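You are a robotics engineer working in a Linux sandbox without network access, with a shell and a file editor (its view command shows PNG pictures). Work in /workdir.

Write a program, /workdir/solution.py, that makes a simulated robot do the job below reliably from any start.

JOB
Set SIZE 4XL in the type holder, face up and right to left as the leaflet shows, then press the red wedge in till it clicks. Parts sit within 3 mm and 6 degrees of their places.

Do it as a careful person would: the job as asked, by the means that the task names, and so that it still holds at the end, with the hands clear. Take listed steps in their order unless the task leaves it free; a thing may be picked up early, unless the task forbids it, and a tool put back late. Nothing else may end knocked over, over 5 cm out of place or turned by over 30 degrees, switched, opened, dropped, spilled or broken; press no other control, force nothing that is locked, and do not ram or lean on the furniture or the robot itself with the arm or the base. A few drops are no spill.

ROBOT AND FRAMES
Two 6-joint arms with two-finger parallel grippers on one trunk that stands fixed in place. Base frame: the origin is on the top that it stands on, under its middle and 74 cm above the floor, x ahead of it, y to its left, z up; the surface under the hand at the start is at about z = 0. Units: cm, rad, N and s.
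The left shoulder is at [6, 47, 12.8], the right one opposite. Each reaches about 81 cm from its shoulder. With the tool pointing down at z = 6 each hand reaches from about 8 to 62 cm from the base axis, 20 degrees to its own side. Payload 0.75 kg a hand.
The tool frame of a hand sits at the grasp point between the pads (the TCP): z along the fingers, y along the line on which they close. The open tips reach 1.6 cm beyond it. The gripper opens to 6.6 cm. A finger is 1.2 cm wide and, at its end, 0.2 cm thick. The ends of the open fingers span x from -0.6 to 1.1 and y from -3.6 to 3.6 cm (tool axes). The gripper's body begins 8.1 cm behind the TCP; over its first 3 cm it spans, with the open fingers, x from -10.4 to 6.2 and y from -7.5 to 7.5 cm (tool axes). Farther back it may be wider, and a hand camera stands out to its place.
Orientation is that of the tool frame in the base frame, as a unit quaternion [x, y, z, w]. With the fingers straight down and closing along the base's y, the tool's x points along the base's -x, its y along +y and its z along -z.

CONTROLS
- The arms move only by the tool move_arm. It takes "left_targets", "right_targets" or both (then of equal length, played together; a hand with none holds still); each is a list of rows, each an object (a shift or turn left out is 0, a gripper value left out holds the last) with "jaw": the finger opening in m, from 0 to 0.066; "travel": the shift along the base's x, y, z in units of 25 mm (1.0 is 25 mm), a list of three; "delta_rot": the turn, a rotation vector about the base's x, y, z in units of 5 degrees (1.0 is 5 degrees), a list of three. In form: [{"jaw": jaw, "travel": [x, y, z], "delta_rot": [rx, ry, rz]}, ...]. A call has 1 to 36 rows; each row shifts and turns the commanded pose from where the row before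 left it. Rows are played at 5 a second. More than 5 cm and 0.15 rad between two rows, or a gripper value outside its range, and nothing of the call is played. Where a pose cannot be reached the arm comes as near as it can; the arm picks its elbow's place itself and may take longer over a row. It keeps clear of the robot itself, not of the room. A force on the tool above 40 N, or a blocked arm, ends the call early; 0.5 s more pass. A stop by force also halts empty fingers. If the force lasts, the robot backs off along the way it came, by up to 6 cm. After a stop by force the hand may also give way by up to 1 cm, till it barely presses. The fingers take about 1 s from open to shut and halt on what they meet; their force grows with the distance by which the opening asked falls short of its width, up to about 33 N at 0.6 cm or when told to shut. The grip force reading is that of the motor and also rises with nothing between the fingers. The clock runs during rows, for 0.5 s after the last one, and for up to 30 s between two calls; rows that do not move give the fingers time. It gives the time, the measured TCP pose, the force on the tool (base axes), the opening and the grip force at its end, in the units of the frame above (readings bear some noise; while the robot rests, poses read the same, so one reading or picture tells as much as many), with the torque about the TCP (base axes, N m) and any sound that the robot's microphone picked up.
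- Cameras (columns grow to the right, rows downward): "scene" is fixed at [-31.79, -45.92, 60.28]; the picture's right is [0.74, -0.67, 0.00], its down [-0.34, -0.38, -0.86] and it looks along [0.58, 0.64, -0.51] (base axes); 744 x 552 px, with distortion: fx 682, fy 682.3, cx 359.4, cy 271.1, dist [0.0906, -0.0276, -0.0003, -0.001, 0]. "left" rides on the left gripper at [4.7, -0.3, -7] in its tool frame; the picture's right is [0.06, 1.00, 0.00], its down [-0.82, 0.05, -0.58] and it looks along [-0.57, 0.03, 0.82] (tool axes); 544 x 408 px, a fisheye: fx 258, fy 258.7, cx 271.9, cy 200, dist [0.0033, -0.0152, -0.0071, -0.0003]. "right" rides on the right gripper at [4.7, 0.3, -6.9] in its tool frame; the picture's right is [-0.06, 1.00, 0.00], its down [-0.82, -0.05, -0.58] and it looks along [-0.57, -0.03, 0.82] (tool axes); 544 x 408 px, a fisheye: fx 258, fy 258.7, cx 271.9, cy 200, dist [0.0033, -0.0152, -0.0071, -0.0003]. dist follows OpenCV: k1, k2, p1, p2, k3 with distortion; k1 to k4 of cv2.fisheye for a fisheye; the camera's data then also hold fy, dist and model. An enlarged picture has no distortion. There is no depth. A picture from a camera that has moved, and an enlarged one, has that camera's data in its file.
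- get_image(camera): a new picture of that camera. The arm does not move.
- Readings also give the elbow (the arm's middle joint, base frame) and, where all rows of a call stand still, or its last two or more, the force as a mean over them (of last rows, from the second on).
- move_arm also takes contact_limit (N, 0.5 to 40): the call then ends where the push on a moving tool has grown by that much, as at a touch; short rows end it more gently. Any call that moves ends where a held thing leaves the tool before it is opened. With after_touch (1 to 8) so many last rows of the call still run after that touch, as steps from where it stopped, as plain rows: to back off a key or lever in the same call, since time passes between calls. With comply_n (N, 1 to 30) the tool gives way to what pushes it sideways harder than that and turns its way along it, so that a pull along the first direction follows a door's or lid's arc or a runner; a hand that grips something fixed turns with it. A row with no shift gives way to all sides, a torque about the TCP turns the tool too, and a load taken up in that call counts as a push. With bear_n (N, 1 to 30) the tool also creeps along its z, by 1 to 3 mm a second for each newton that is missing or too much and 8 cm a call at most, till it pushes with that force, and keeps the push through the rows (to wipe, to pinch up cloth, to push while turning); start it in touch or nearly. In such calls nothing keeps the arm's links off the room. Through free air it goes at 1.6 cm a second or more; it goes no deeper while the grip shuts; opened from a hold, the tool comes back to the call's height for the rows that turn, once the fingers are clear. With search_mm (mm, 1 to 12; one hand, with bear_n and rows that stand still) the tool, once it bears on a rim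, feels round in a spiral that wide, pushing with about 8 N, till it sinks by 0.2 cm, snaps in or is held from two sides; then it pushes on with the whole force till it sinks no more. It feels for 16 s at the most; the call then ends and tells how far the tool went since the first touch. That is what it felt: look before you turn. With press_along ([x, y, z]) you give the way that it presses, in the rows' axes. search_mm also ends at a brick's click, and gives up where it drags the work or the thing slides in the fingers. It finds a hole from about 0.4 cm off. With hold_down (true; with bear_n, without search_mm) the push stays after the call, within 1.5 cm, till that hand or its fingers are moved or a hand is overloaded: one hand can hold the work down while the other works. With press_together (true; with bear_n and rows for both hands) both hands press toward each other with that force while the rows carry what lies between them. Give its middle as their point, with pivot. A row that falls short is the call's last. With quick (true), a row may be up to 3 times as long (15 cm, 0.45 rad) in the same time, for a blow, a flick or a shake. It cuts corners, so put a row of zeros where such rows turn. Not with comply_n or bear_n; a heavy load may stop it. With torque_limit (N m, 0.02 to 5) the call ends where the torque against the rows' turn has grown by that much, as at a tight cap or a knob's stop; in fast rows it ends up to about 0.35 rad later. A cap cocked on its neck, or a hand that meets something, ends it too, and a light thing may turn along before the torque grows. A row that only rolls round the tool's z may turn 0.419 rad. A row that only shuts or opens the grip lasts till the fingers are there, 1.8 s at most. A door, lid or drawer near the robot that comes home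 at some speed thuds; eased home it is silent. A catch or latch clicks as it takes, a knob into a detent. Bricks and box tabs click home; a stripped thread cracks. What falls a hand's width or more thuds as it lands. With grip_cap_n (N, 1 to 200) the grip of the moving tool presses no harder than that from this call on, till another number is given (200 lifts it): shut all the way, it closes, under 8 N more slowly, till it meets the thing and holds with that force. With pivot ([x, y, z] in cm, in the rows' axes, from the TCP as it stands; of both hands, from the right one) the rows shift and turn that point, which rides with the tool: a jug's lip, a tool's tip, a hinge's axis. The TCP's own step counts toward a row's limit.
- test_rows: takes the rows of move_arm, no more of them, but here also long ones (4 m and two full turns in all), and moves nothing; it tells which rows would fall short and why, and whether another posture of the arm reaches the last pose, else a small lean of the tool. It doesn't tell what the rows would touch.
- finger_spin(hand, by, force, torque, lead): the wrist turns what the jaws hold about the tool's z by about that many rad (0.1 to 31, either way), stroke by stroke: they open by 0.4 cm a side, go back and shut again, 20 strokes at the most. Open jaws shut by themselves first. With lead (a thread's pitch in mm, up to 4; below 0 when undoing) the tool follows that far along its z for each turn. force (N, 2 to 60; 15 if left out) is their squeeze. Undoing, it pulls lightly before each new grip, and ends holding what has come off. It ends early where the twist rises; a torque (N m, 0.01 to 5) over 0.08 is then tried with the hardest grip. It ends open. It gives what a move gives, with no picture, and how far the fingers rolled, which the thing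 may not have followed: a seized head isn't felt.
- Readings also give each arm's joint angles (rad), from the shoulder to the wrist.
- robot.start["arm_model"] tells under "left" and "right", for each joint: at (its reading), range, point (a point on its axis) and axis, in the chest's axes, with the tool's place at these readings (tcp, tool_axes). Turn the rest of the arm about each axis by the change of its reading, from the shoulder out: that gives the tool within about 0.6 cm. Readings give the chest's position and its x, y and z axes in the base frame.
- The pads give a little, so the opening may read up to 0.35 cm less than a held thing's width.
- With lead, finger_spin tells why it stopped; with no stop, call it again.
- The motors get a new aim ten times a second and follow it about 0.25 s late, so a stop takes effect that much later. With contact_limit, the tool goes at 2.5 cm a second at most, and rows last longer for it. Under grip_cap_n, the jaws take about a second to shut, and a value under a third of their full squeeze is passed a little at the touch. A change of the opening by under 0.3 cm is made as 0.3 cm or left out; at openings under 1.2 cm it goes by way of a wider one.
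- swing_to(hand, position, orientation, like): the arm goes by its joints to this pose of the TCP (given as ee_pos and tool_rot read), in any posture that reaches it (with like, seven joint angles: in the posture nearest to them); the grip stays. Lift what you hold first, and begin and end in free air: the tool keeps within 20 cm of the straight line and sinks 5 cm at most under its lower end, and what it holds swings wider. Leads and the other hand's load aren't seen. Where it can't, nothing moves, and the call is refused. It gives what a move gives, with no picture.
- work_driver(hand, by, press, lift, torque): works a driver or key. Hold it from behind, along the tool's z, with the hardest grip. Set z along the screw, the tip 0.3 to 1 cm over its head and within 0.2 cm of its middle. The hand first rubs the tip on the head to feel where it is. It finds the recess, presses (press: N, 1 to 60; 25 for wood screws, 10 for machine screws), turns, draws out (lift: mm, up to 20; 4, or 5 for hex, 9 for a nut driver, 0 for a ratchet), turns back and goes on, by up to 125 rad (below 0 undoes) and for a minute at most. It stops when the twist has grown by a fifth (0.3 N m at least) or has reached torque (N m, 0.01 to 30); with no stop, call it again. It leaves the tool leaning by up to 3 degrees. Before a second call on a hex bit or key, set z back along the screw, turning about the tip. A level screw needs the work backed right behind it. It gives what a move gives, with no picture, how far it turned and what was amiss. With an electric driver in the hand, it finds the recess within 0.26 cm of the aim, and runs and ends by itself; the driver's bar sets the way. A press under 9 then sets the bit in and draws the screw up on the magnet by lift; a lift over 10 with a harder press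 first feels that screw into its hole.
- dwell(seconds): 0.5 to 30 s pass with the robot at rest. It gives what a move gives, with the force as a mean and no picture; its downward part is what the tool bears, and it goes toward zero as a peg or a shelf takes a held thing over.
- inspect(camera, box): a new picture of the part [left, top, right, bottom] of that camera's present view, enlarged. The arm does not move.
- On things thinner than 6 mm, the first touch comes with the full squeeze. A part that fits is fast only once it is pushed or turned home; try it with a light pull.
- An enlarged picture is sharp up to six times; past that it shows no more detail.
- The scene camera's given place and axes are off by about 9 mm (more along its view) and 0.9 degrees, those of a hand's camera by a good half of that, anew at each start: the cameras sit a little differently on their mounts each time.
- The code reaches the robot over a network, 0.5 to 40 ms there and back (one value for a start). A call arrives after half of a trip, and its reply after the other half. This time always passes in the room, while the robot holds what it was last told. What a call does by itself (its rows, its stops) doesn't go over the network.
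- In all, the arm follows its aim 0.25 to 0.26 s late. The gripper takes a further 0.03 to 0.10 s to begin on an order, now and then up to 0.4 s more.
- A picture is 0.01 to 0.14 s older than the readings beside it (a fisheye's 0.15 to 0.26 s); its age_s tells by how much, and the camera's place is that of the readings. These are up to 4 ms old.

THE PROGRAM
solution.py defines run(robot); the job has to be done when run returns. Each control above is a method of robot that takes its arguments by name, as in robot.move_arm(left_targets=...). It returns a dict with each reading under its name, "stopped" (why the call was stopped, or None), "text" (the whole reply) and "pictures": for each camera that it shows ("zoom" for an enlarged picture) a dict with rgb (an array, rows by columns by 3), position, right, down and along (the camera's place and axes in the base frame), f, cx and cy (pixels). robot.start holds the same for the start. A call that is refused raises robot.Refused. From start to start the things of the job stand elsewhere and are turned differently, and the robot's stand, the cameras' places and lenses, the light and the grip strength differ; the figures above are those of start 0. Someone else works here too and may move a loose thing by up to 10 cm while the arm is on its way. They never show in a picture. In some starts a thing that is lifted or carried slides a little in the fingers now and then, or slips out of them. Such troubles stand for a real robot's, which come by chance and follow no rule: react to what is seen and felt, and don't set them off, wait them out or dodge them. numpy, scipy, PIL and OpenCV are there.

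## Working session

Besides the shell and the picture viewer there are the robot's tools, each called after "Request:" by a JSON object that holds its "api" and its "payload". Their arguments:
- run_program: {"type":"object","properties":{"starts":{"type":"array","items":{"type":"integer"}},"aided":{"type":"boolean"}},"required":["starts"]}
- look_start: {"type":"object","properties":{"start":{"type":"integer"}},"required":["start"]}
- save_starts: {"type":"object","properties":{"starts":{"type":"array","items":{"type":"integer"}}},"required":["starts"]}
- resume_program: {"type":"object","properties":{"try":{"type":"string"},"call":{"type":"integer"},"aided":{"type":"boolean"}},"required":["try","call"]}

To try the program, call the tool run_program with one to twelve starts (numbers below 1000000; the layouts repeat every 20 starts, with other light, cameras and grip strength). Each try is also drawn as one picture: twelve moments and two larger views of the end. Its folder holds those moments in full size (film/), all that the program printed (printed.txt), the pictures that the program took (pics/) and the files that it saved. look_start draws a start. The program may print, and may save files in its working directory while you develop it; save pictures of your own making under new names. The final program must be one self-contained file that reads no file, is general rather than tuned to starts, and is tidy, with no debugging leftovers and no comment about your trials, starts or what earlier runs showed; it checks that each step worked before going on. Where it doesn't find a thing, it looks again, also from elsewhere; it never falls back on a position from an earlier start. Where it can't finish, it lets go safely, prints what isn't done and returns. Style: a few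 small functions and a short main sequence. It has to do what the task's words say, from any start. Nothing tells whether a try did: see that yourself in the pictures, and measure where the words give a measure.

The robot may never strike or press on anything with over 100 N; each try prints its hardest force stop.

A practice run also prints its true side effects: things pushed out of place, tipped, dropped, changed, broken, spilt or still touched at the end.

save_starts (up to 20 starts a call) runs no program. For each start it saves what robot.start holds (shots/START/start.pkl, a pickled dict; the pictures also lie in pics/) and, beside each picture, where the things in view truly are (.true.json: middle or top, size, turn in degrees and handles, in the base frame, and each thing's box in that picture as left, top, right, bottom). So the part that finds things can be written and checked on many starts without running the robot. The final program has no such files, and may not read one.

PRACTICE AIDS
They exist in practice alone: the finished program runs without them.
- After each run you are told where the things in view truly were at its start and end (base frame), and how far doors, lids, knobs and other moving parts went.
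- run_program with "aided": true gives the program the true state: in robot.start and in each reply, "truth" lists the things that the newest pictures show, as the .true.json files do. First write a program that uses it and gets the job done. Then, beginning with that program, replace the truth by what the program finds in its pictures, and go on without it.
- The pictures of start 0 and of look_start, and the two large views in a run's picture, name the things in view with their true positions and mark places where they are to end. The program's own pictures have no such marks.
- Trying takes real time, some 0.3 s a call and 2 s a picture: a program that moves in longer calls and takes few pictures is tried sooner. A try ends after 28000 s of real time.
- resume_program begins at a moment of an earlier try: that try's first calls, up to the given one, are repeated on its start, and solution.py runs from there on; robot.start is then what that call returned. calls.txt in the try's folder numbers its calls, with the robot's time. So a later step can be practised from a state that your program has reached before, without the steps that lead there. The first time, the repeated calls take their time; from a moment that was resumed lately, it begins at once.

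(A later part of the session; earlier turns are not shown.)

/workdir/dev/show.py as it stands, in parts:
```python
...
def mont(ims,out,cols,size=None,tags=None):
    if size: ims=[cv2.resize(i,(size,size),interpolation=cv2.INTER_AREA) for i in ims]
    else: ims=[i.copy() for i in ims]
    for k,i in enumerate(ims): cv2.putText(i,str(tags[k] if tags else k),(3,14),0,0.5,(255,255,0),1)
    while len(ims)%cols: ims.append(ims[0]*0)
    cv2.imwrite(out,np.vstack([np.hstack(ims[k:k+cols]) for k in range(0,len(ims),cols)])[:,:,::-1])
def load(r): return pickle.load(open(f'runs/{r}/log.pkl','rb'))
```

View /workdir/dev/a.png

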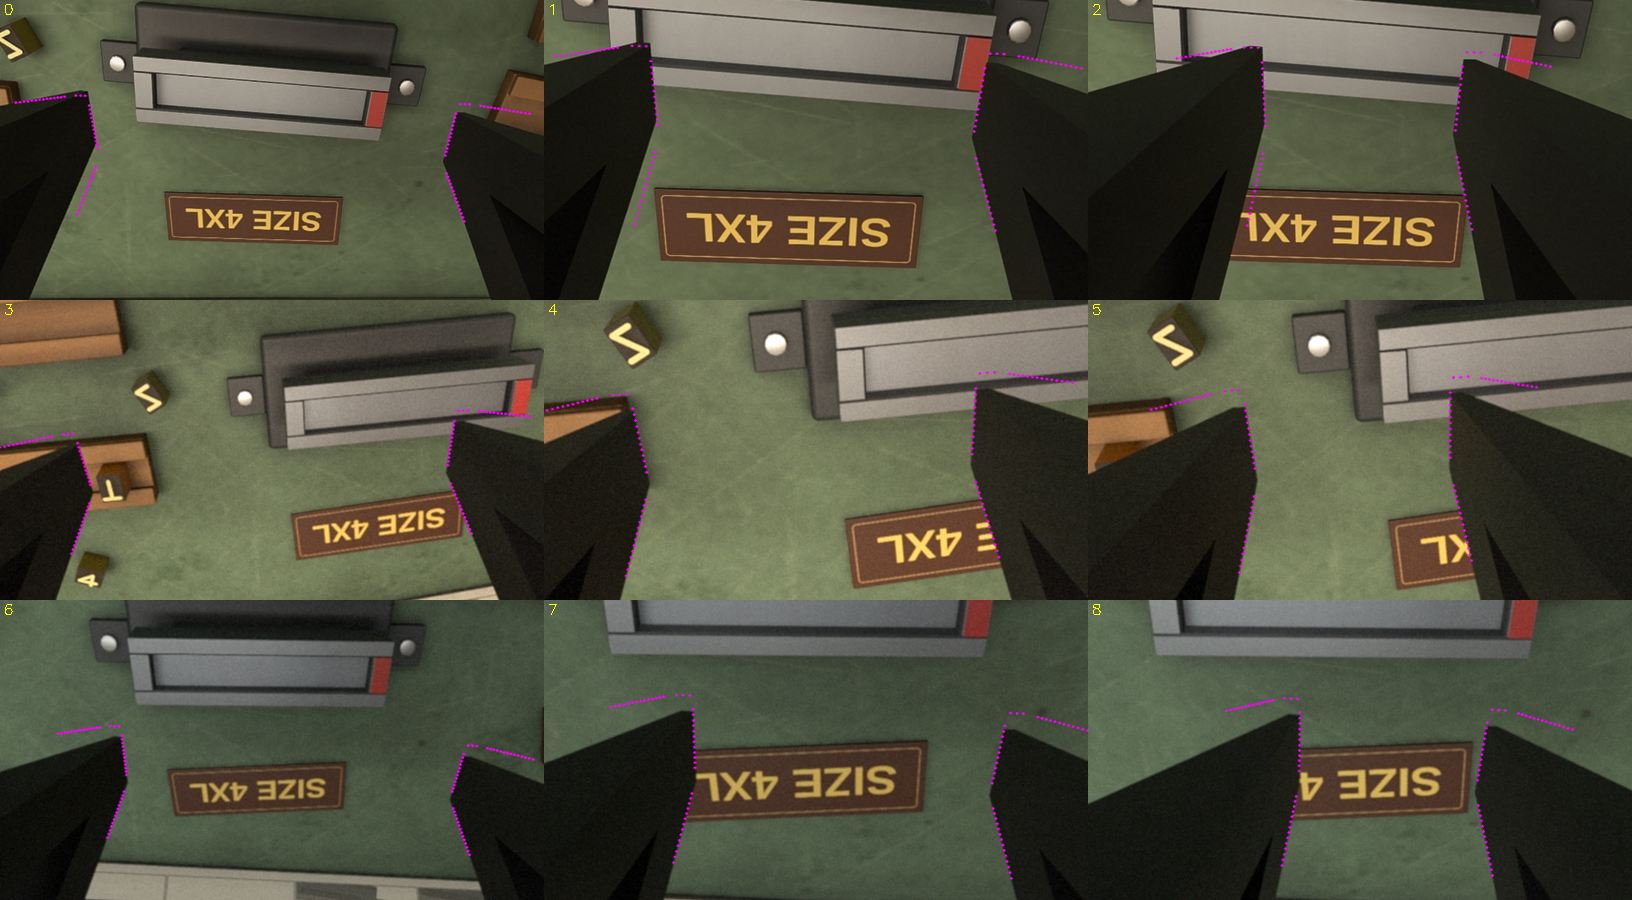

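```bash
cd /workdir; ls -la . dev runs; cat dev/base.py; cat dev/kin.py
```

```text
.:
total 36
drwxr-xr-x  7 agent agent 4096 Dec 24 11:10 .
drwxr-xr-x 22 root  root  4096 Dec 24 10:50 ..
drwxr-xr-x  2 agent agent 4096 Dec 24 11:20 dev
drwxr-xr-x  2 agent agent 4096 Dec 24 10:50 pics
drwxr-xr-x 10 agent agent 4096 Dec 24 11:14 runs
drwxr-xr-x 22 agent agent 4096 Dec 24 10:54 shots
-rw-r--r--  1 agent agent 3774 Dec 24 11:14 solution.py
drwxr-xr-x  3 agent agent 4096 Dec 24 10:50 start0

dev:
total 164568
drwxr-xr-x 2 agent agent     4096 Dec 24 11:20 .
drwxr-xr-x 7 agent agent     4096 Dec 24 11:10 ..
-rw-r--r-- 1 agent agent  2032689 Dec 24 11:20 a.png
-rw-r--r-- 1 agent agent  1761079 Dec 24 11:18 b.png
-rw-r--r-- 1 agent agent     2885 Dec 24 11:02 ba1.py
-rw-r--r-- 1 agent agent     2392 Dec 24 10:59 base.py
-rw-r--r-- 1 agent agent  2116363 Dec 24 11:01 c.png
-rw-r--r-- 1 agent agent     2457 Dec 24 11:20 fing1.py
-rw-r--r-- 1 agent agent 62237950 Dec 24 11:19 gfit.pkl
-rw-r--r-- 1 agent agent 62239270 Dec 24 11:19 gfit2.pkl
-rw-r--r-- 1 agent agent     4200 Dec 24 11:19 gl1.py
-rw-r--r-- 1 agent agent     2573 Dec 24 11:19 gl2.py
-rw-r--r-- 1 agent agent     1849 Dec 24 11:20 handeye.pkl
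-rw-r--r-- 1 agent agent 25782624 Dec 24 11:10 hfit.pkl
-rw-r--r-- 1 agent agent     2660 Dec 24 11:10 hold1.py
-rw-r--r-- 1 agent agent     2062 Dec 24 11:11 hold2.py
-rw-r--r-- 1 agent agent      404 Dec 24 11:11 hpar.pkl
-rw-r--r-- 1 agent agent     1440 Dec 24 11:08 kin.py
-rw-r--r-- 1 agent agent  3706154 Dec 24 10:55 m0.png
-rw-r--r-- 1 agent agent  3767557 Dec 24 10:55 m12.png
-rw-r--r-- 1 agent agent  1125636 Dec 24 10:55 m18.png
-rw-r--r-- 1 agent agent  3639680 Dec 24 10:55 m6.png
-rw-r--r-- 1 agent agent      470 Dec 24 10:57 mont.py
-rw-r--r-- 1 agent agent      515 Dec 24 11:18 show.py
-rw-r--r-- 1 agent agent       73 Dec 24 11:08 t1.py
-rw-r--r-- 1 agent agent      765 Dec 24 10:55 tab.py
-rw-r--r-- 1 agent agent    18991 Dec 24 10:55 tab.txt
-rw-r--r-- 1 agent agent     3381 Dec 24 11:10 vis.py

runs:
total 40
drwxr-xr-x 10 agent agent 4096 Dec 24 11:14 .
drwxr-xr-x  7 agent agent 4096 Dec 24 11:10 ..
drwxr-xr-x  3 agent agent 4096 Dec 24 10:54 002_start1
drwxr-xr-x  4 agent agent 4096 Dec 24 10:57 003_start0
drwxr-xr-x  4 agent agent 4096 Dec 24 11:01 004_start0
drwxr-xr-x  4 agent agent 4096 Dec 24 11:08 005_start0
drwxr-xr-x  4 agent agent 4096 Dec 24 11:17 006_start14
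drwxr-xr-x  4 agent agent 4096 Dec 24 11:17 006_start3
drwxr-xr-x  4 agent agent 4096 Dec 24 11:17 006_start5
drwxr-xr-x  4 agent agent 4096 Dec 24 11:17 006_start8
import numpy as np, cv2, pickle, time
from scipy.spatial.transform import Rotation as Rot
DOWN = Rot.from_quat([0,1,0,0])
class Arm:
    def __init__(s, robot, side):
        s.robot, s.side = robot, side
        s.last = robot.start
        s.p = np.array(robot.start[side+'_ee_pos'],float); s.R = Rot.from_quat(robot.start[side+'_tool_rot'])
    def meas(s): return np.array(s.last[s.side+'_ee_pos']), Rot.from_quat(s.last[s.side+'_tool_rot'])
    def go(s, p=None, R=None, jaw=None, step=3.0, rstep=0.14, hold=0, **kw):
        p = s.p if p is None else np.array(p,float); R = s.R if R is None else R
        d = p - s.p; r = (R*s.R.inv()).as_rotvec()
        n = int(max(1, np.ceil(np.linalg.norm(d)/step), np.ceil(np.linalg.norm(r)/rstep)))
        row = {'travel': list(d/n/2.5), 'delta_rot': list(np.degrees(r)/n/5)}
        if jaw is not None: row['jaw'] = jaw/100
        rows = [row]*n + [{'travel':[0,0,0]}]*hold
        s.last = s.robot.move_arm(**{s.side+'_targets': rows}, **kw)
        s.p, s.R = p, R
        return s.last
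    def rep(s, tag=''):
        p,R = s.meas()
        print(tag, 'cmd', s.p.round(2), 'read', p, 'err', (p-s.p).round(2), 'rerr', np.degrees((R*s.R.inv()).as_rotvec()).round(2), 'F', s.last[s.side+'_force'], 'w', s.last[s.side+'_width'], 'g', s.last[s.side+'_gripper_force'], 't', s.last['clock'], s.last['stopped'])
def yaw(a): return Rot.from_euler('z', a, degrees=True)*DOWN
LOG=[]
def cam_pose(arm):
    p,R = arm.meas(); s = 1 if arm.side=='left' else -1
    M = np.array([[0.06*s,1,0],[-0.82,0.05*s,-0.58],[-0.57,0.03*s,0.82]]).T
    U,_,V=np.linalg.svd(M); M=U@V
    return p+R.apply([4.7,-0.3*s,-7]), R.as_matrix()@M
def fish(v):
    v=np.atleast_2d(v); r=np.hypot(v[:,0],v[:,1]); th=np.arctan2(r,v[:,2])
    return np.c_[272+258*th*v[:,0]/r, 200+258*th*v[:,1]/r]
def zoom_at(arm, P, rad, tag=''):
    c,M = cam_pose(arm); v=(np.array(P)-c)@M; u=fish(v)[0]; h=258*rad/np.linalg.norm(v)
    box=[int(max(0,u[0]-h)),int(max(0,u[1]-h)),int(min(544,u[0]+h)),int(min(408,u[1]+h))]
    return zoom(arm, box, tag)
def zoom(arm, box, tag=''):
    z = arm.robot.inspect(camera=arm.side, box=box)['pictures']['zoom']
    LOG.append(dict(tag=tag, side=arm.side, pic=z, box=box, read={k:v for k,v in arm.last.items() if k.startswith(arm.side)}, cmd=(arm.p.copy(), arm.R.as_quat())))
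    return z
def save(name='log.pkl'): pickle.dump(LOG, open(name,'wb'))
import numpy as np, pickle
from scipy.spatial.transform import Rotation as Rot
J6=[0,1,3,4,5,6]
def pose(p,R):
    T=np.eye(4); T[:3,3]=p; T[:3,:3]=R.as_matrix() if isinstance(R,Rot) else R; return T
class Chain:
    def __init__(s,start,side):
        m=start['arm_model'][side]; o=np.array(start['chest position'])
        s.at=np.array(m['at'])[J6]; s.pt=np.array(m['point'])[J6]+o; s.ax=np.array(m['axis'])[J6]; s.ax/=np.linalg.norm(s.ax,axis=1)[:,None]
        s.lim=np.array(m['range'])[J6]; s.T0=pose(np.array(m['tcp'])+o,Rot.from_matrix(np.array(m['tool_axes']).T))
    def fk(s,q):
        T=np.eye(4); A=[];P=[]
        for a,p,d in zip(s.ax,s.pt,q-s.at):
            A.append(T[:3,:3]@a); P.append(T[:3,:3]@p+T[:3,3])
            R=Rot.from_rotvec(a*d).as_matrix(); T=T@pose(p-R@p,R)
        T=T@s.T0; A=np.array(A)
        return T,np.c_[np.cross(A,T[:3,3]-np.array(P)),A].T
    def ik(s,T,q):
        q=np.array(q,float)
        for _ in range(30):
            F,J=s.fk(q); e=np.r_[T[:3,3]-F[:3,3],Rot.from_matrix(T[:3,:3]@F[:3,:3].T).as_rotvec()]
            if np.abs(e).max()<1e-5: break
            d=np.linalg.lstsq(J,e,rcond=None)[0]; q+=d/max(1,np.abs(d).max()/0.3)
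        return q
def readT(e): r=e['read']; s=e['side']; return pose(r[s+'_ee_pos'],Rot.from_quat(r[s+'_tool_rot']))
def readq(e): return np.array(e['read'][e['side']+'_joint angles'])[J6]
def cmdT(e): return pose(e['cmd'][0],Rot.from_quat(e['cmd'][1]))
```

```bash
cd /workdir; cat dev/vis.py; cat dev/hold1.py; cat dev/gl1.py; cat dev/fing1.py; cat dev/show.py; cat dev/mont.py
```

```text
import numpy as np, cv2, pickle
from scipy.spatial.transform import Rotation as Rot
from kin import pose
def inv(T): return pose(-T[:3,:3].T@T[:3,3],T[:3,:3].T)
def app(T,P): return np.asarray(P)@T[:3,:3].T+T[:3,3]
def expT(d): return pose(d[:3],Rot.from_rotvec(d[3:]))
def logT(T): return np.r_[T[:3,3],Rot.from_matrix(T[:3,:3]).as_rotvec()]
class View:
    def __init__(s,pic):
        s.rgb=pic['rgb']; s.f=pic['f']; s.c=np.array([pic['cx'],pic['cy']])
        s.cam=pose(pic['position'],Rot.from_matrix(np.array([pic['right'],pic['down'],pic['along']]).T))
        s.img=cv2.GaussianBlur(np.log(s.rgb.astype(np.float32)+20),(0,0),0.8)
    def px(s,P): return P[...,:2]/P[...,2:]*s.f+s.c
    def at(s,uv): return cv2.remap(s.img,uv.astype(np.float32),None,cv2.INTER_LINEAR,borderMode=cv2.BORDER_REPLICATE)
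def sample(segs,step):
    P=[];D=[];I=[]
    for i,(a,b) in enumerate(segs):
        a=np.array(a,float);b=np.array(b,float);n=max(2,int(np.linalg.norm(b-a)/step))
        t=(np.arange(n)+.5)/n; P.append(a+t[:,None]*(b-a)); D.append(np.tile((b-a)/np.linalg.norm(b-a),(n,1))); I+=[i]*n
    return np.vstack(P),np.vstack(D),np.array(I)
def profiles(v,T,P,D,span):
    C=app(T,P); uv=v.px(C); t=v.px(app(T,P+0.01*D))-uv; t/=np.linalg.norm(t,axis=1)[:,None]; n=t[:,::-1]*[1,-1]
    k=np.arange(-span-1,span+2)
    pr=sum(v.at(uv[:,None]+n[:,None]*k[:,None]+t[:,None]*a) for a in(-3,-1.5,0,1.5,3))/5
    g=np.linalg.norm(pr[:,2:]-pr[:,:-2],axis=2)
    ok=(C[:,2]>1)&(uv>3).all(1)&(uv<np.array(v.rgb.shape[1::-1])-4).all(1)
    return uv,n,g,ok
def match(v,T,P,D,span):
    uv,n,g,ok=profiles(v,T,P,D,span+1); k=np.arange(-span,span+1)
    pk=np.where((g[:,1:-1]>=g[:,:-2])&(g[:,1:-1]>=g[:,2:]),g[:,1:-1],0)
    i=np.argmax(np.minimum(pk,0.25)*np.exp(-0.5*(k/(0.7*span))**2),1); r=np.arange(len(i))
    a,b,c=g[r,i],g[r,i+1],g[r,i+2]; off=k[i]+np.clip(0.5*(a-c)/np.minimum(a-2*b+c,-1e-6),-.5,.5)
    w=np.clip((pk[r,i]-0.03)/0.12,0,1)*ok
    return uv+n*off[:,None],n,w,ok
def fit(v,T,P,D,spans=(8,6,4,3,2,2),hid=None,sig=(1,1,1,.05,.05,.05)):
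    T0=T; d=np.zeros(6)
    for span in spans:
        m,n,w,ok=match(v,T0@expT(d),P,D,span)
        if hid is not None: w=w*~hid(m)
        f=lambda d:((v.px(app(T0@expT(d),P))-m)*n).sum(1)
        for _ in range(3):
            r=f(d); J=np.stack([(f(d+1e-4*e)-r)/1e-4 for e in np.eye(6)],1); W=w/(1+(r/(0.3*span))**2)
            H=J.T@(J*W[:,None])/4+np.diag(1/np.square(sig)); d=d-np.linalg.solve(H,J.T@(W*r)/4+d/np.square(sig))
    r=f(d); return T0@expT(d),(w*(np.abs(r)<1)).sum()/max(1,ok.sum()),(m,n,w,r)
def shift(v,T,P,D,R,hid=None):
    uv,n,g,ok=profiles(v,T,P,D,int(1.5*R)); g=np.minimum(g,0.2)
    if hid is not None: ok&=~hid(uv)
    s=np.stack(np.meshgrid(*[np.arange(-R,R+1)]*2),-1).reshape(-1,2)
    sc=g[np.nonzero(ok)[0],np.rint(s@n[ok].T).astype(int)+int(1.5*R)].mean(1)
    b=s[np.argmax(sc)]; z=np.median(app(T,P[ok])[:,2])
    return pose(np.r_[b*z/v.f,0],np.eye(3))@T, sc.max()
def draw(v,T,P,col=(255,0,255),im=None,k=1):
    im=cv2.resize(v.rgb,None,fx=k,fy=k,interpolation=cv2.INTER_CUBIC) if im is None else im
    C=app(T,P)
    for u in v.px(C[C[:,2]>1]): 
        if np.abs(u).max()<5000: cv2.circle(im,tuple(np.rint(((u+.5)*k-.5)*8).astype(int)),6,col,-1,cv2.LINE_AA,3)
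    return im
def rect(x0,x1,y0,y1,z): c=[(x0,y0,z),(x1,y0,z),(x1,y1,z),(x0,y1,z)]; return [(c[i],c[(i+1)%4]) for i in range(4)]
import sys; sys.path.insert(0,'dev')
from vis import *; from kin import *
from scipy.optimize import least_squares
np.set_printoptions(linewidth=200,suppress=True,precision=2)
par=dict(rx=1.71,ry=6.6,sx=1.02,sy=5.7,px=0.93,p0=5.76,p1=6.58,bx=3.4,by=7.46,bz=0.82,ex=1.2,ey=10,ez=0.6)
def holder(p):
    z=5.4
    S=rect(-p['rx'],p['rx'],-p['ry'],p['ry'],z)
    S=[((s*p['rx'],-6.5,z),(s*p['rx'],6.5,z)) for s in(1,-1)]+[((-1.6,s*p['ry'],z),(1.6,s*p['ry'],z)) for s in(1,-1)]
    S+=[((s*p['sx'],-6.5,z),(s*p['sx'],5.6,z)) for s in(1,-1)]
    S+=[((-.9,-p['sy'],z),(.9,-p['sy'],z)),((-.9,p['p0'],z+.02),(.9,p['p0'],z+.02))]+[((s*p['px'],5.8,z+.02),(s*p['px'],6.55,z+.02)) for s in(1,-1)]
    S+=[((s*p['bx'],-7,p['bz']),(s*p['bx'],7,p['bz'])) for s in(1,-1)]+[((a*1.5,s*p['by'],p['bz']),(a*3.1,s*p['by'],p['bz'])) for s in(1,-1) for a in(1,-1)]
    S+=[((a*p['ex'],s*7.7,p['ez']),(a*p['ex'],s*9.8,p['ez'])) for s in(1,-1) for a in(1,-1)]+[((-1.1,s*p['ey'],p['ez']),(1.1,s*p['ey'],p['ez'])) for s in(1,-1)]
    return S
def behind_box(eye,P,lo,hi):
    d=P-eye; a=(np.array(lo)-eye)/d; b=(np.array(hi)-eye)/d
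    t0=np.minimum(a,b).max(1); t1=np.maximum(a,b).min(1); return (t0<t1)&(t0<0.99)&(t1>0)
def fingers(v):
    m=(cv2.GaussianBlur(v.rgb,(0,0),2).max(2)<42).astype(np.uint8); m=cv2.morphologyEx(m,cv2.MORPH_OPEN,np.ones((13,13)))
    m=cv2.dilate(m,np.ones((11,11)))
    return lambda uv: m[np.clip(uv[:,1].astype(int),0,543),np.clip(uv[:,0].astype(int),0,543)]>0
H=pose([28.5,9,0],np.eye(3))
if __name__=='__main__':
  L=[e for e in pickle.load(open('runs/004_start0/log.pkl','rb'))+pickle.load(open('runs/005_start0/log.pkl','rb')) if e['tag'] in('holder','wide')]
  ims=[];out=[]
  for e in L:
    v=View(e['pic']); P,D,I=sample(holder(par),0.2); hid=fingers(v)
    best=None
    T0=inv(v.cam)@H
    ok=~behind_box(inv(T0)[:3,3],P,(-1.65,-6.55,3.6),(1.65,6.55,5.35)); P,D=P[ok],D[ok]
    try:
      for a in(-4,-2,0,2,4):
        for k in (0.96,1,1.04):
            T=T0@expT(np.r_[0,0,0,0,0,np.radians(a)]); T[:3,3]*=k
            T,sc=shift(v,T,P,D,int(min(60,v.f*0.1)),hid); T,q,_=fit(v,T,P,D,hid=hid)
            if best is None or q>best[0]: best=(q,T)
    except Exception as x: print(x); continue
    q,T=best; true=H@inv(T); print(len(ims),e['side'],e['cmd'][0],round(q,2),true[:3,3]-v.cam[:3,3],np.degrees(logT(true@inv(v.cam))[3:]))
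    ims.append(draw(v,T,P)); out.append((e,T,q))
  pickle.dump(out,open('dev/hfit.pkl','wb'))
  ims=[cv2.resize(i,(300,300),interpolation=cv2.INTER_AREA) for i in ims]
  while len(ims)%6: ims.append(ims[0]*0)
  cv2.imwrite('dev/a.png',np.vstack([np.hstack(ims[k:k+6]) for k in range(0,len(ims),6)])[:,:,::-1])
import sys; sys.path.insert(0,'dev')
from vis import *; from show import *
from scipy.optimize import least_squares
np.set_printoptions(linewidth=200,suppress=True,precision=3)
NAME={'letter s type':'S','letter i type':'I','letter z type':'Z','letter e type':'E','figure four type':'4','letter x type':'X','letter l type':'L','letter t type':'T','letter m type':'M','blank type':'_','locking wedge':'W'}
W={'S':1.2,'I':.8,'Z':1.2,'E':1.1,'4':1.3,'X':1.4,'L':1.1,'T':1.4,'M':1.6,'_':1.0,'W':1.8}
h=.6
G={'I':[[(0,-h),(0,h)]],'Z':[[(-.36,h),(.36,h),(-.36,-h),(.36,-h)]],'E':[[(.33,h),(-.33,h),(-.33,-h),(.33,-h)],[(-.33,0),(.22,0)]],
'L':[[(-.33,h),(-.33,-h),(.33,-h)]],'T':[[(-.46,h),(.46,h)],[(0,h),(0,-h)]],'X':[[(-.46,-h),(.46,h)],[(-.46,h),(.46,-h)]],
'M':[[(-.56,-h),(-.56,h),(0,-.2),(.56,h),(.56,-h)]],'4':[[(.23,-h),(.23,h),(-.42,-.25),(.42,-.25)]],
'S':[[(.35,.36),(.22,.55),(0,.6),(-.22,.55),(-.35,.36),(-.28,.15),(0,0),(.28,-.15),(.35,-.36),(.22,-.55),(0,-.6),(-.22,-.55),(-.35,-.36)]]}
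G={k:[np.array(s,float) for s in v] for k,v in G.items()}
def dist(strokes,ab):
    d=np.full(ab.shape[:-1],9.)
    for s in strokes:
        for a,b in zip(s[:-1],s[1:]):
            t=np.clip((ab-a)@(b-a)/((b-a)@(b-a)),0,1); d=np.minimum(d,np.linalg.norm(ab-a-t[...,None]*(b-a),axis=-1))
    return d
def outline(strokes,r,z):
    g=(np.arange(400)-199.5)/200; ab=np.stack(np.meshgrid(g,g),-1)
    cs,_=cv2.findContours((dist(strokes,ab)<r+.0025).astype(np.uint8),cv2.RETR_LIST,cv2.CHAIN_APPROX_NONE)
    P=[];D=[]
    for c in cs:
        c=(c[:,0]-199.5)/200; t=np.roll(c,-6,0)-np.roll(c,6,0); P.append(c[::16]); D.append(t[::16])
    P=np.vstack(P)[:,::-1];D=np.vstack(D)[:,::-1]; D/=np.linalg.norm(D,axis=1)[:,None]
    return np.c_[P,np.full(len(P),z)],np.c_[D,0*D[:,0]]
def boxpts(size,eye,far=True,n=14):
    lo=np.array([-size[0]/2,-size[1]/2,0]); hi=lo+size; P=[];D=[]
    for k in range(3):
        i,j=(k+1)%3,(k+2)%3
        for a in(0,1):
            for b in(0,1):
                p=lo.copy(); p[i]=(lo,hi)[a][i]; p[j]=(lo,hi)[b][j]
                e=eye-p; e/=np.linalg.norm(e); fi=e[i]*(2*a-1); fj=e[j]*(2*b-1)
                vis=max(fi,fj)>0.05
                if not far and k!=2 and p[2]>0 and min(fi,fj)<-0.12: vis=False
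                if vis:
                    d=np.eye(3)[k]; P.append(p+np.linspace(.08,.92,n)[:,None]*d*size[k]); D.append(np.tile(d,(n,1)))
    return np.vstack(P),np.vstack(D)
def yellow(rgb):
    f=rgb.astype(np.float32); return np.minimum(f[...,0],f[...,1]*1.25)-0.5*f[...,2]
def closeups():
    out=[]
    for r in ('006_start3','006_start14','006_start5','006_start8'):
        L=load(r); T={t['name']:t for t in L[0]['truth']}
        for e in L:
            if e['tag'] in NAME and T[e['tag']]['tilt']==0: out.append((NAME[e['tag']],e,T[e['tag']]))
    return out
def tpose(t): return pose([t['centre'][0],t['centre'][1],t['foot_top_z'][0]],Rot.from_euler('z',t['yaw']+90,degrees=True))
if __name__=='__main__':
  r,zs,zg=.115,2.03,2.3; data=[]
  for n,e,t in closeups():
    if n in'_W': continue
    v=View(e['pic']); T0=inv(v.cam)@tpose(t); P,D=outline(G[n],r,zg); best=None
    for a in(-6,-3,0,3,6):
      for k in(.88,.94,1,1.06,1.12):
        T=T0@expT(np.r_[0,0,0,0,0,np.radians(a)]); c=app(T,[0,0,zg]); T[:3,3]+=c*(k-1)
        uv=v.px(app(T,P)); m=np.zeros((544,544),np.float32)
        g=np.mgrid[-.9:.9:.01,-W[n]/2:W[n]/2:.01].reshape(2,-1).T; ins=dist(G[n],g[:,::-1])<r
        u=np.rint(v.px(app(T,np.c_[g,np.full(len(g),zg)]))).astype(int); o=u.min(0); u-=o
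        m=np.zeros(u.max(0)[::-1]+1,np.float32); m[u[ins,1],u[ins,0]]=1; m=cv2.dilate(m,np.ones((2,2)))
        sc=cv2.matchTemplate(yellow(v.rgb),m,cv2.TM_CCOEFF_NORMED); _,s,_,loc=cv2.minMaxLoc(sc)
        if best is None or s>best[0]: best=(s,pose(np.r_[(loc-o)*c[2]*k/v.f,0],np.eye(3))@T)
    T=best[1]; 
    Pb,Db=boxpts(np.array([1.8,W[n],zs]),inv(T)[:3,3],False)
    C=pose([0,0,zg],np.eye(3))
    T=fit(v,T@C,P-[0,0,zg],D,spans=(8,5,3),sig=(1,1,1,.003,.003,.1))[0]
    T,q,_=fit(v,T,np.r_[P,Pb]-[0,0,zg],np.r_[D,Db],spans=(12,8,6,4,3,3)); T=T@inv(C)
    data.append([n,e,t,T]); print(n,round(best[0],2),round(q,2),end=' | ')
  pickle.dump(data,open('dev/gfit.pkl','wb'))
import sys; sys.path.insert(0,'dev')
from vis import *; from show import *; from kin import *
from scipy.optimize import least_squares
np.set_printoptions(linewidth=200,suppress=True,precision=3)
par=dict(t=.2,a0=0,kx=.1,ky=0.0,kx2=.3,ky2=.6,xb=-.6,zb=1.6)
def fpts(p,w):
    P=[];D=[]
    for s in(1,-1):
        A=np.array([.6,s*(w/2+p['a0']),1.6]); B=np.array([p['xb'],A[1],p['zb']]); C=A+[0,s*p['t'],0]
        for a,b,n in((A,B,12),(A,C,3),(B,B+1.5*np.array([-p['kx'],s*p['ky'],-1]),14),(C,C+1.2*np.array([p['kx2'],s*p['ky2'],-1]),14)):
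            P.append(a+np.linspace(.15,.85,n)[:,None]*(b-a)); D.append(np.tile((b-a)/np.linalg.norm(b-a),(n,1)))
    return np.vstack(P),np.vstack(D)
groups=[]
for r in('004_start0','006_start3','006_start14','006_start5','006_start8'):
    for side in('left','right'):
        es=[e for e in load(r) if e['tag'][:4]=='fing' and e['side']==side]
        groups.append([r,side,[(View(e['pic']),e['read'][side+'_width'],readT(e)) for e in es]])
ims=[]
for g in groups:
    v,w,tool=g[2][1]; T0=inv(v.cam)@tool; P,D=fpts(par,w); best=None
    for k in np.arange(.92,1.09,.02):
        T=T0.copy(); T[:3,3]+=(k-1)*app(T0,[0,0,1.6]); T,sc=shift(v,T,P,D,100)
        T,q,_=fit(v,T,P,D,sig=(1,1,1,.01,.01,.01))
        if best is None or q>best[0]: best=(q,T)
    g.append(best[1]); g.append(T0); print(g[0],g[1],best[0],[x[1] for x in g[2]])
names=['t','a0','kx','ky','kx2','ky2','xb']; p=dict(par)
for span in(10,6,4,3,2):
    M=[[match(v,g[3],*fpts(p,w),span) for v,w,_ in g[2]] for g in groups]
    def res(x):
        q=dict(p); q.update(zip(names,x)); out=[]
        for i,(g,Ms) in enumerate(zip(groups,M)):
            T=g[3]@expT(x[len(names)+6*i:][:6])
            for (v,w,_),(m,n,wt,ok) in zip(g[2],Ms): out.append(((v.px(app(T,fpts(q,w)[0]))-m)*n).sum(1)*np.sqrt(wt))
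            out.append(logT(inv(g[4])@T)[3:]/0.008)
        return np.concatenate(out)
    s=least_squares(res,np.r_[[p[k] for k in names],np.zeros(6*len(groups))],loss='cauchy',f_scale=1,max_nfev=10)
    p.update(zip(names,s.x))
    for i,g in enumerate(groups): g[3]=g[3]@expT(s.x[len(names)+6*i:][:6])
    print({k:round(float(x),3) for k,x in p.items()},np.median(np.abs(s.fun)))
for g in groups:
    d=logT(inv(g[4])@g[3]); print(g[0],g[1],d[:3],np.degrees(d[3:]))
    ims+=[draw(v,g[3],fpts(p,w)[0])[150:450] for v,w,_ in g[2]]
mont(ims[6:15],'dev/a.png',3)
pickle.dump({(g[0],g[1]):g[3] for g in groups},open('dev/handeye.pkl','wb'))
import sys,pickle,cv2,numpy as np
def mont(ims,out,cols,size=None,tags=None):
    if size: ims=[cv2.resize(i,(size,size),interpolation=cv2.INTER_AREA) for i in ims]
    else: ims=[i.copy() for i in ims]
    for k,i in enumerate(ims): cv2.putText(i,str(tags[k] if tags else k),(3,14),0,0.5,(255,255,0),1)
    while len(ims)%cols: ims.append(ims[0]*0)
    cv2.imwrite(out,np.vstack([np.hstack(ims[k:k+cols]) for k in range(0,len(ims),cols)])[:,:,::-1])
def load(r): return pickle.load(open(f'runs/{r}/log.pkl','rb'))
import sys,cv2,numpy as np
out=sys.argv[1]; cols=int(sys.argv[2]); fs=sys.argv[3:]
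ims=[cv2.imread(f) for f in fs]
h=max(i.shape[0] for i in ims); w=max(i.shape[1] for i in ims)
t=[]
for f,i in zip(fs,ims):
    c=np.zeros((h,w,3),np.uint8); c[:i.shape[0],:i.shape[1]]=i
    cv2.putText(c,f.split('/')[-1][:-4],(3,14),0,0.5,(0,255,255),1); t.append(c)
while len(t)%cols: t.append(t[0]*0)
cv2.imwrite(out,np.vstack([np.hstack(t[k:k+cols]) for k in range(0,len(t),cols)]))
```

View /workdir/start0/pics/000_scene.png

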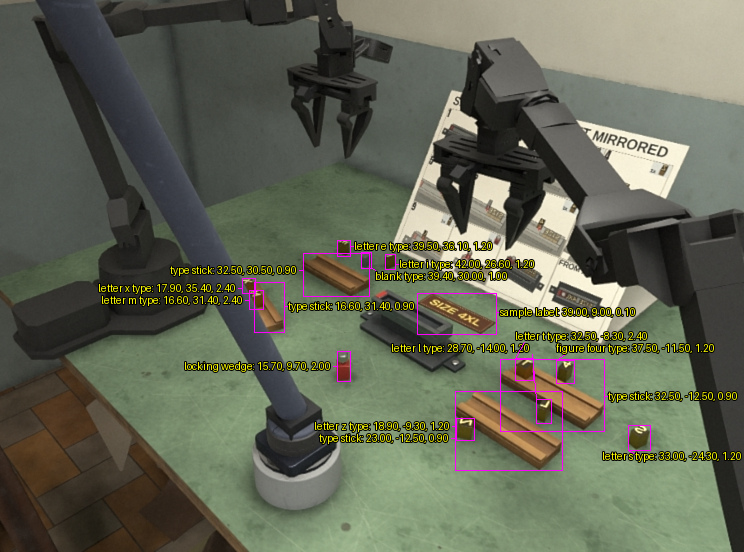

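```bash
cd /workdir; export OMP_NUM_THREADS=1; cat > /tmp/a.py <<'E'
import sys; sys.path.insert(0,'dev')
from show import *
ims=[];tags=[]
for r in('004_start0','006_start3'):
    for e in load(r):
        if e['tag'][:4]=='fing' and e['side']=='right':
            ims.append(e['pic']['rgb']); tags.append(f"{r} {e['tag']} {e['box']}"); print(e['box'],e['pic']['f'],e['read']['right_width'])
mont(ims,'dev/a.png',3,tags=tags)
E
python /tmp/a.py; cat dev/tab.txt | head -60
```

```text
[180, 70, 370, 260] 639.2 6.59
[205, 95, 335, 225] 995.4 4.0
[205, 95, 335, 225] 995.4 2.39
[160, 50, 384, 274] 510.3 6.6
[190, 85, 354, 249] 768.5 4.0
[190, 85, 354, 249] 768.5 2.41
== start 0 [30.82, 28.27, 25.88] [28.73, -2.53, 22.97] [-31.79 -45.92  60.28]
    blank type       [39.4, 30.0, 1.0]  103.0  
    figure four type [37.5, -11.5, 1.2]  95.0  
    letter e type    [39.5, 36.1, 1.2]  9.0  
    letter i type    [42.0, 26.6, 1.2]  -101.0  
    letter l type    [28.7, -14.0, 1.2]  -75.0  
    letter m type    [16.6, 31.4, 2.4]  -108.0  
    letter s type    [33.0, -24.3, 1.2]  -104.0  
    letter t type    [32.5, -8.3, 2.4]  -90.0  
    letter x type    [17.9, 35.4, 2.4]  -108.0  
    letter z type    [18.9, -9.3, 1.2]  29.0  
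    locking wedge    [15.7, 9.7, 2.0] [1.8, 1.8, 4.0] -42.0  
    sample label     [39.0, 9.0, 0.1] [12.5, 4.0, 0.2] -87.0  
    type stick       [16.6, 31.4, 0.9] [12.6, 4.4, 1.7] -108.0  
    type stick       [23.0, -12.5, 0.9] [12.6, 4.4, 1.7] -90.0  
    type stick       [32.5, -12.5, 0.9] [12.6, 4.4, 1.7] -90.0  
    type stick       [32.5, 30.5, 0.9] [12.6, 4.4, 1.7] -90.0  
== start 1 [34.81, 5.96, 22.95] [29.95, -18.62, 25.64] [-31.1  -46.71  75.78]
    blank type       [18.5, 17.4, 1.0]  16.0  
    figure four type [28.2, -23.4, 2.4]  90.0  
    letter e type    [22.6, 23.5, 1.2]  -67.0  
    letter i type    [28.8, 14.0, 1.2]  142.0  
    letter l type    [5.4, -29.3, 1.2]  -53.0  
    letter m type    [13.0, 15.5, 2.4]  -90.0  
    letter s type    [18.0, -32.9, 1.2]  132.0  
    letter t type    [28.1, -19.2, 2.4]  -90.0  
    letter x type    [13.9, 27.6, 1.2]  -120.0  
    letter z type    [3.6, -20.7, 1.2]  158.0  
    locking wedge    [7.8, -3.7, 2.0] [1.8, 1.8, 4.0] 37.0  
    sample label     [29.0, -6.0, 0.1] [12.5, 4.0, 0.2] -87.0  
    type leaflet     [45.5, 0.7, 13.3] [42.0, 19.3, 26.5] -88.0  
    type stick       [13.0, -27.5, 0.9] [12.6, 4.4, 1.7] -90.0  
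    type stick       [22.5, 15.5, 0.9] [12.6, 4.4, 1.7] -90.0  
    type stick       [28.2, -23.4, 0.9] [12.6, 4.4, 1.7] -90.0  
== start 2 [31.58, 15.87, 27.85] [32.33, -14.18, 27.41] [ 5.87 78.7  33.25]
    blank type       [33.0, 18.1, 1.0]  -20.0  
    figure four type [40.8, -26.5, 2.4]  -35.0  
    letter e type    [34.7, 29.2, 1.2]  -167.0  
    letter i type    [40.0, 11.4, 1.2]  -140.0  
    letter l type    [18.6, -19.9, 1.2]  -176.0  
    letter m type    [28.0, 20.5, 2.4]  -90.0  
    letter s type    [30.4, -32.7, 1.2]  -57.0  
    letter t type    [42.8, -20.1, 2.4]  -108.0  
    letter x type    [24.0, 25.9, 1.2]  -164.0  
    letter z type    [29.3, -11.1, 1.2]  -76.0  
    locking wedge    [17.7, 6.4, 2.0] [1.8, 1.8, 4.0] 16.0  
    sample label     [44.0, -1.0, 0.1] [12.5, 4.0, 0.2] -87.0  
    type stick       [28.0, 20.5, 0.9] [12.6, 4.4, 1.7] -90.0  
    type stick       [28.7, -19.0, 0.9] [12.6, 4.4, 1.7] -112.0  
    type stick       [37.5, 20.5, 0.9] [12.6, 4.4, 1.7] -90.0  
    type stick       [41.5, -24.1, 0.9] [12.6, 4.4, 1.7] -108.0  
== start 3 [35.26, 22.28, 23.17] [34.05, -9.31, 22.98] [-36.87  43.63  64.59]
    blank type       [29.9, 24.7, 2.2]  -96.0  
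    figure four type [39.7, -16.8, 1.2]  156.0  
    letter e type    [30.4, 28.9, 2.4]  84.0  
    letter i type    [36.4, 22.6, 1.2]  161.0  
    letter l type    [26.8, -20.6, 1.2]  -165.0  
    letter m type    [23.0, 25.5, 2.4]  -90.0  
    letter s type    [39.7, -28.3, 1.2]  43.0  
    letter t type    [32.5, -13.3, 2.4]  -90.0  
```

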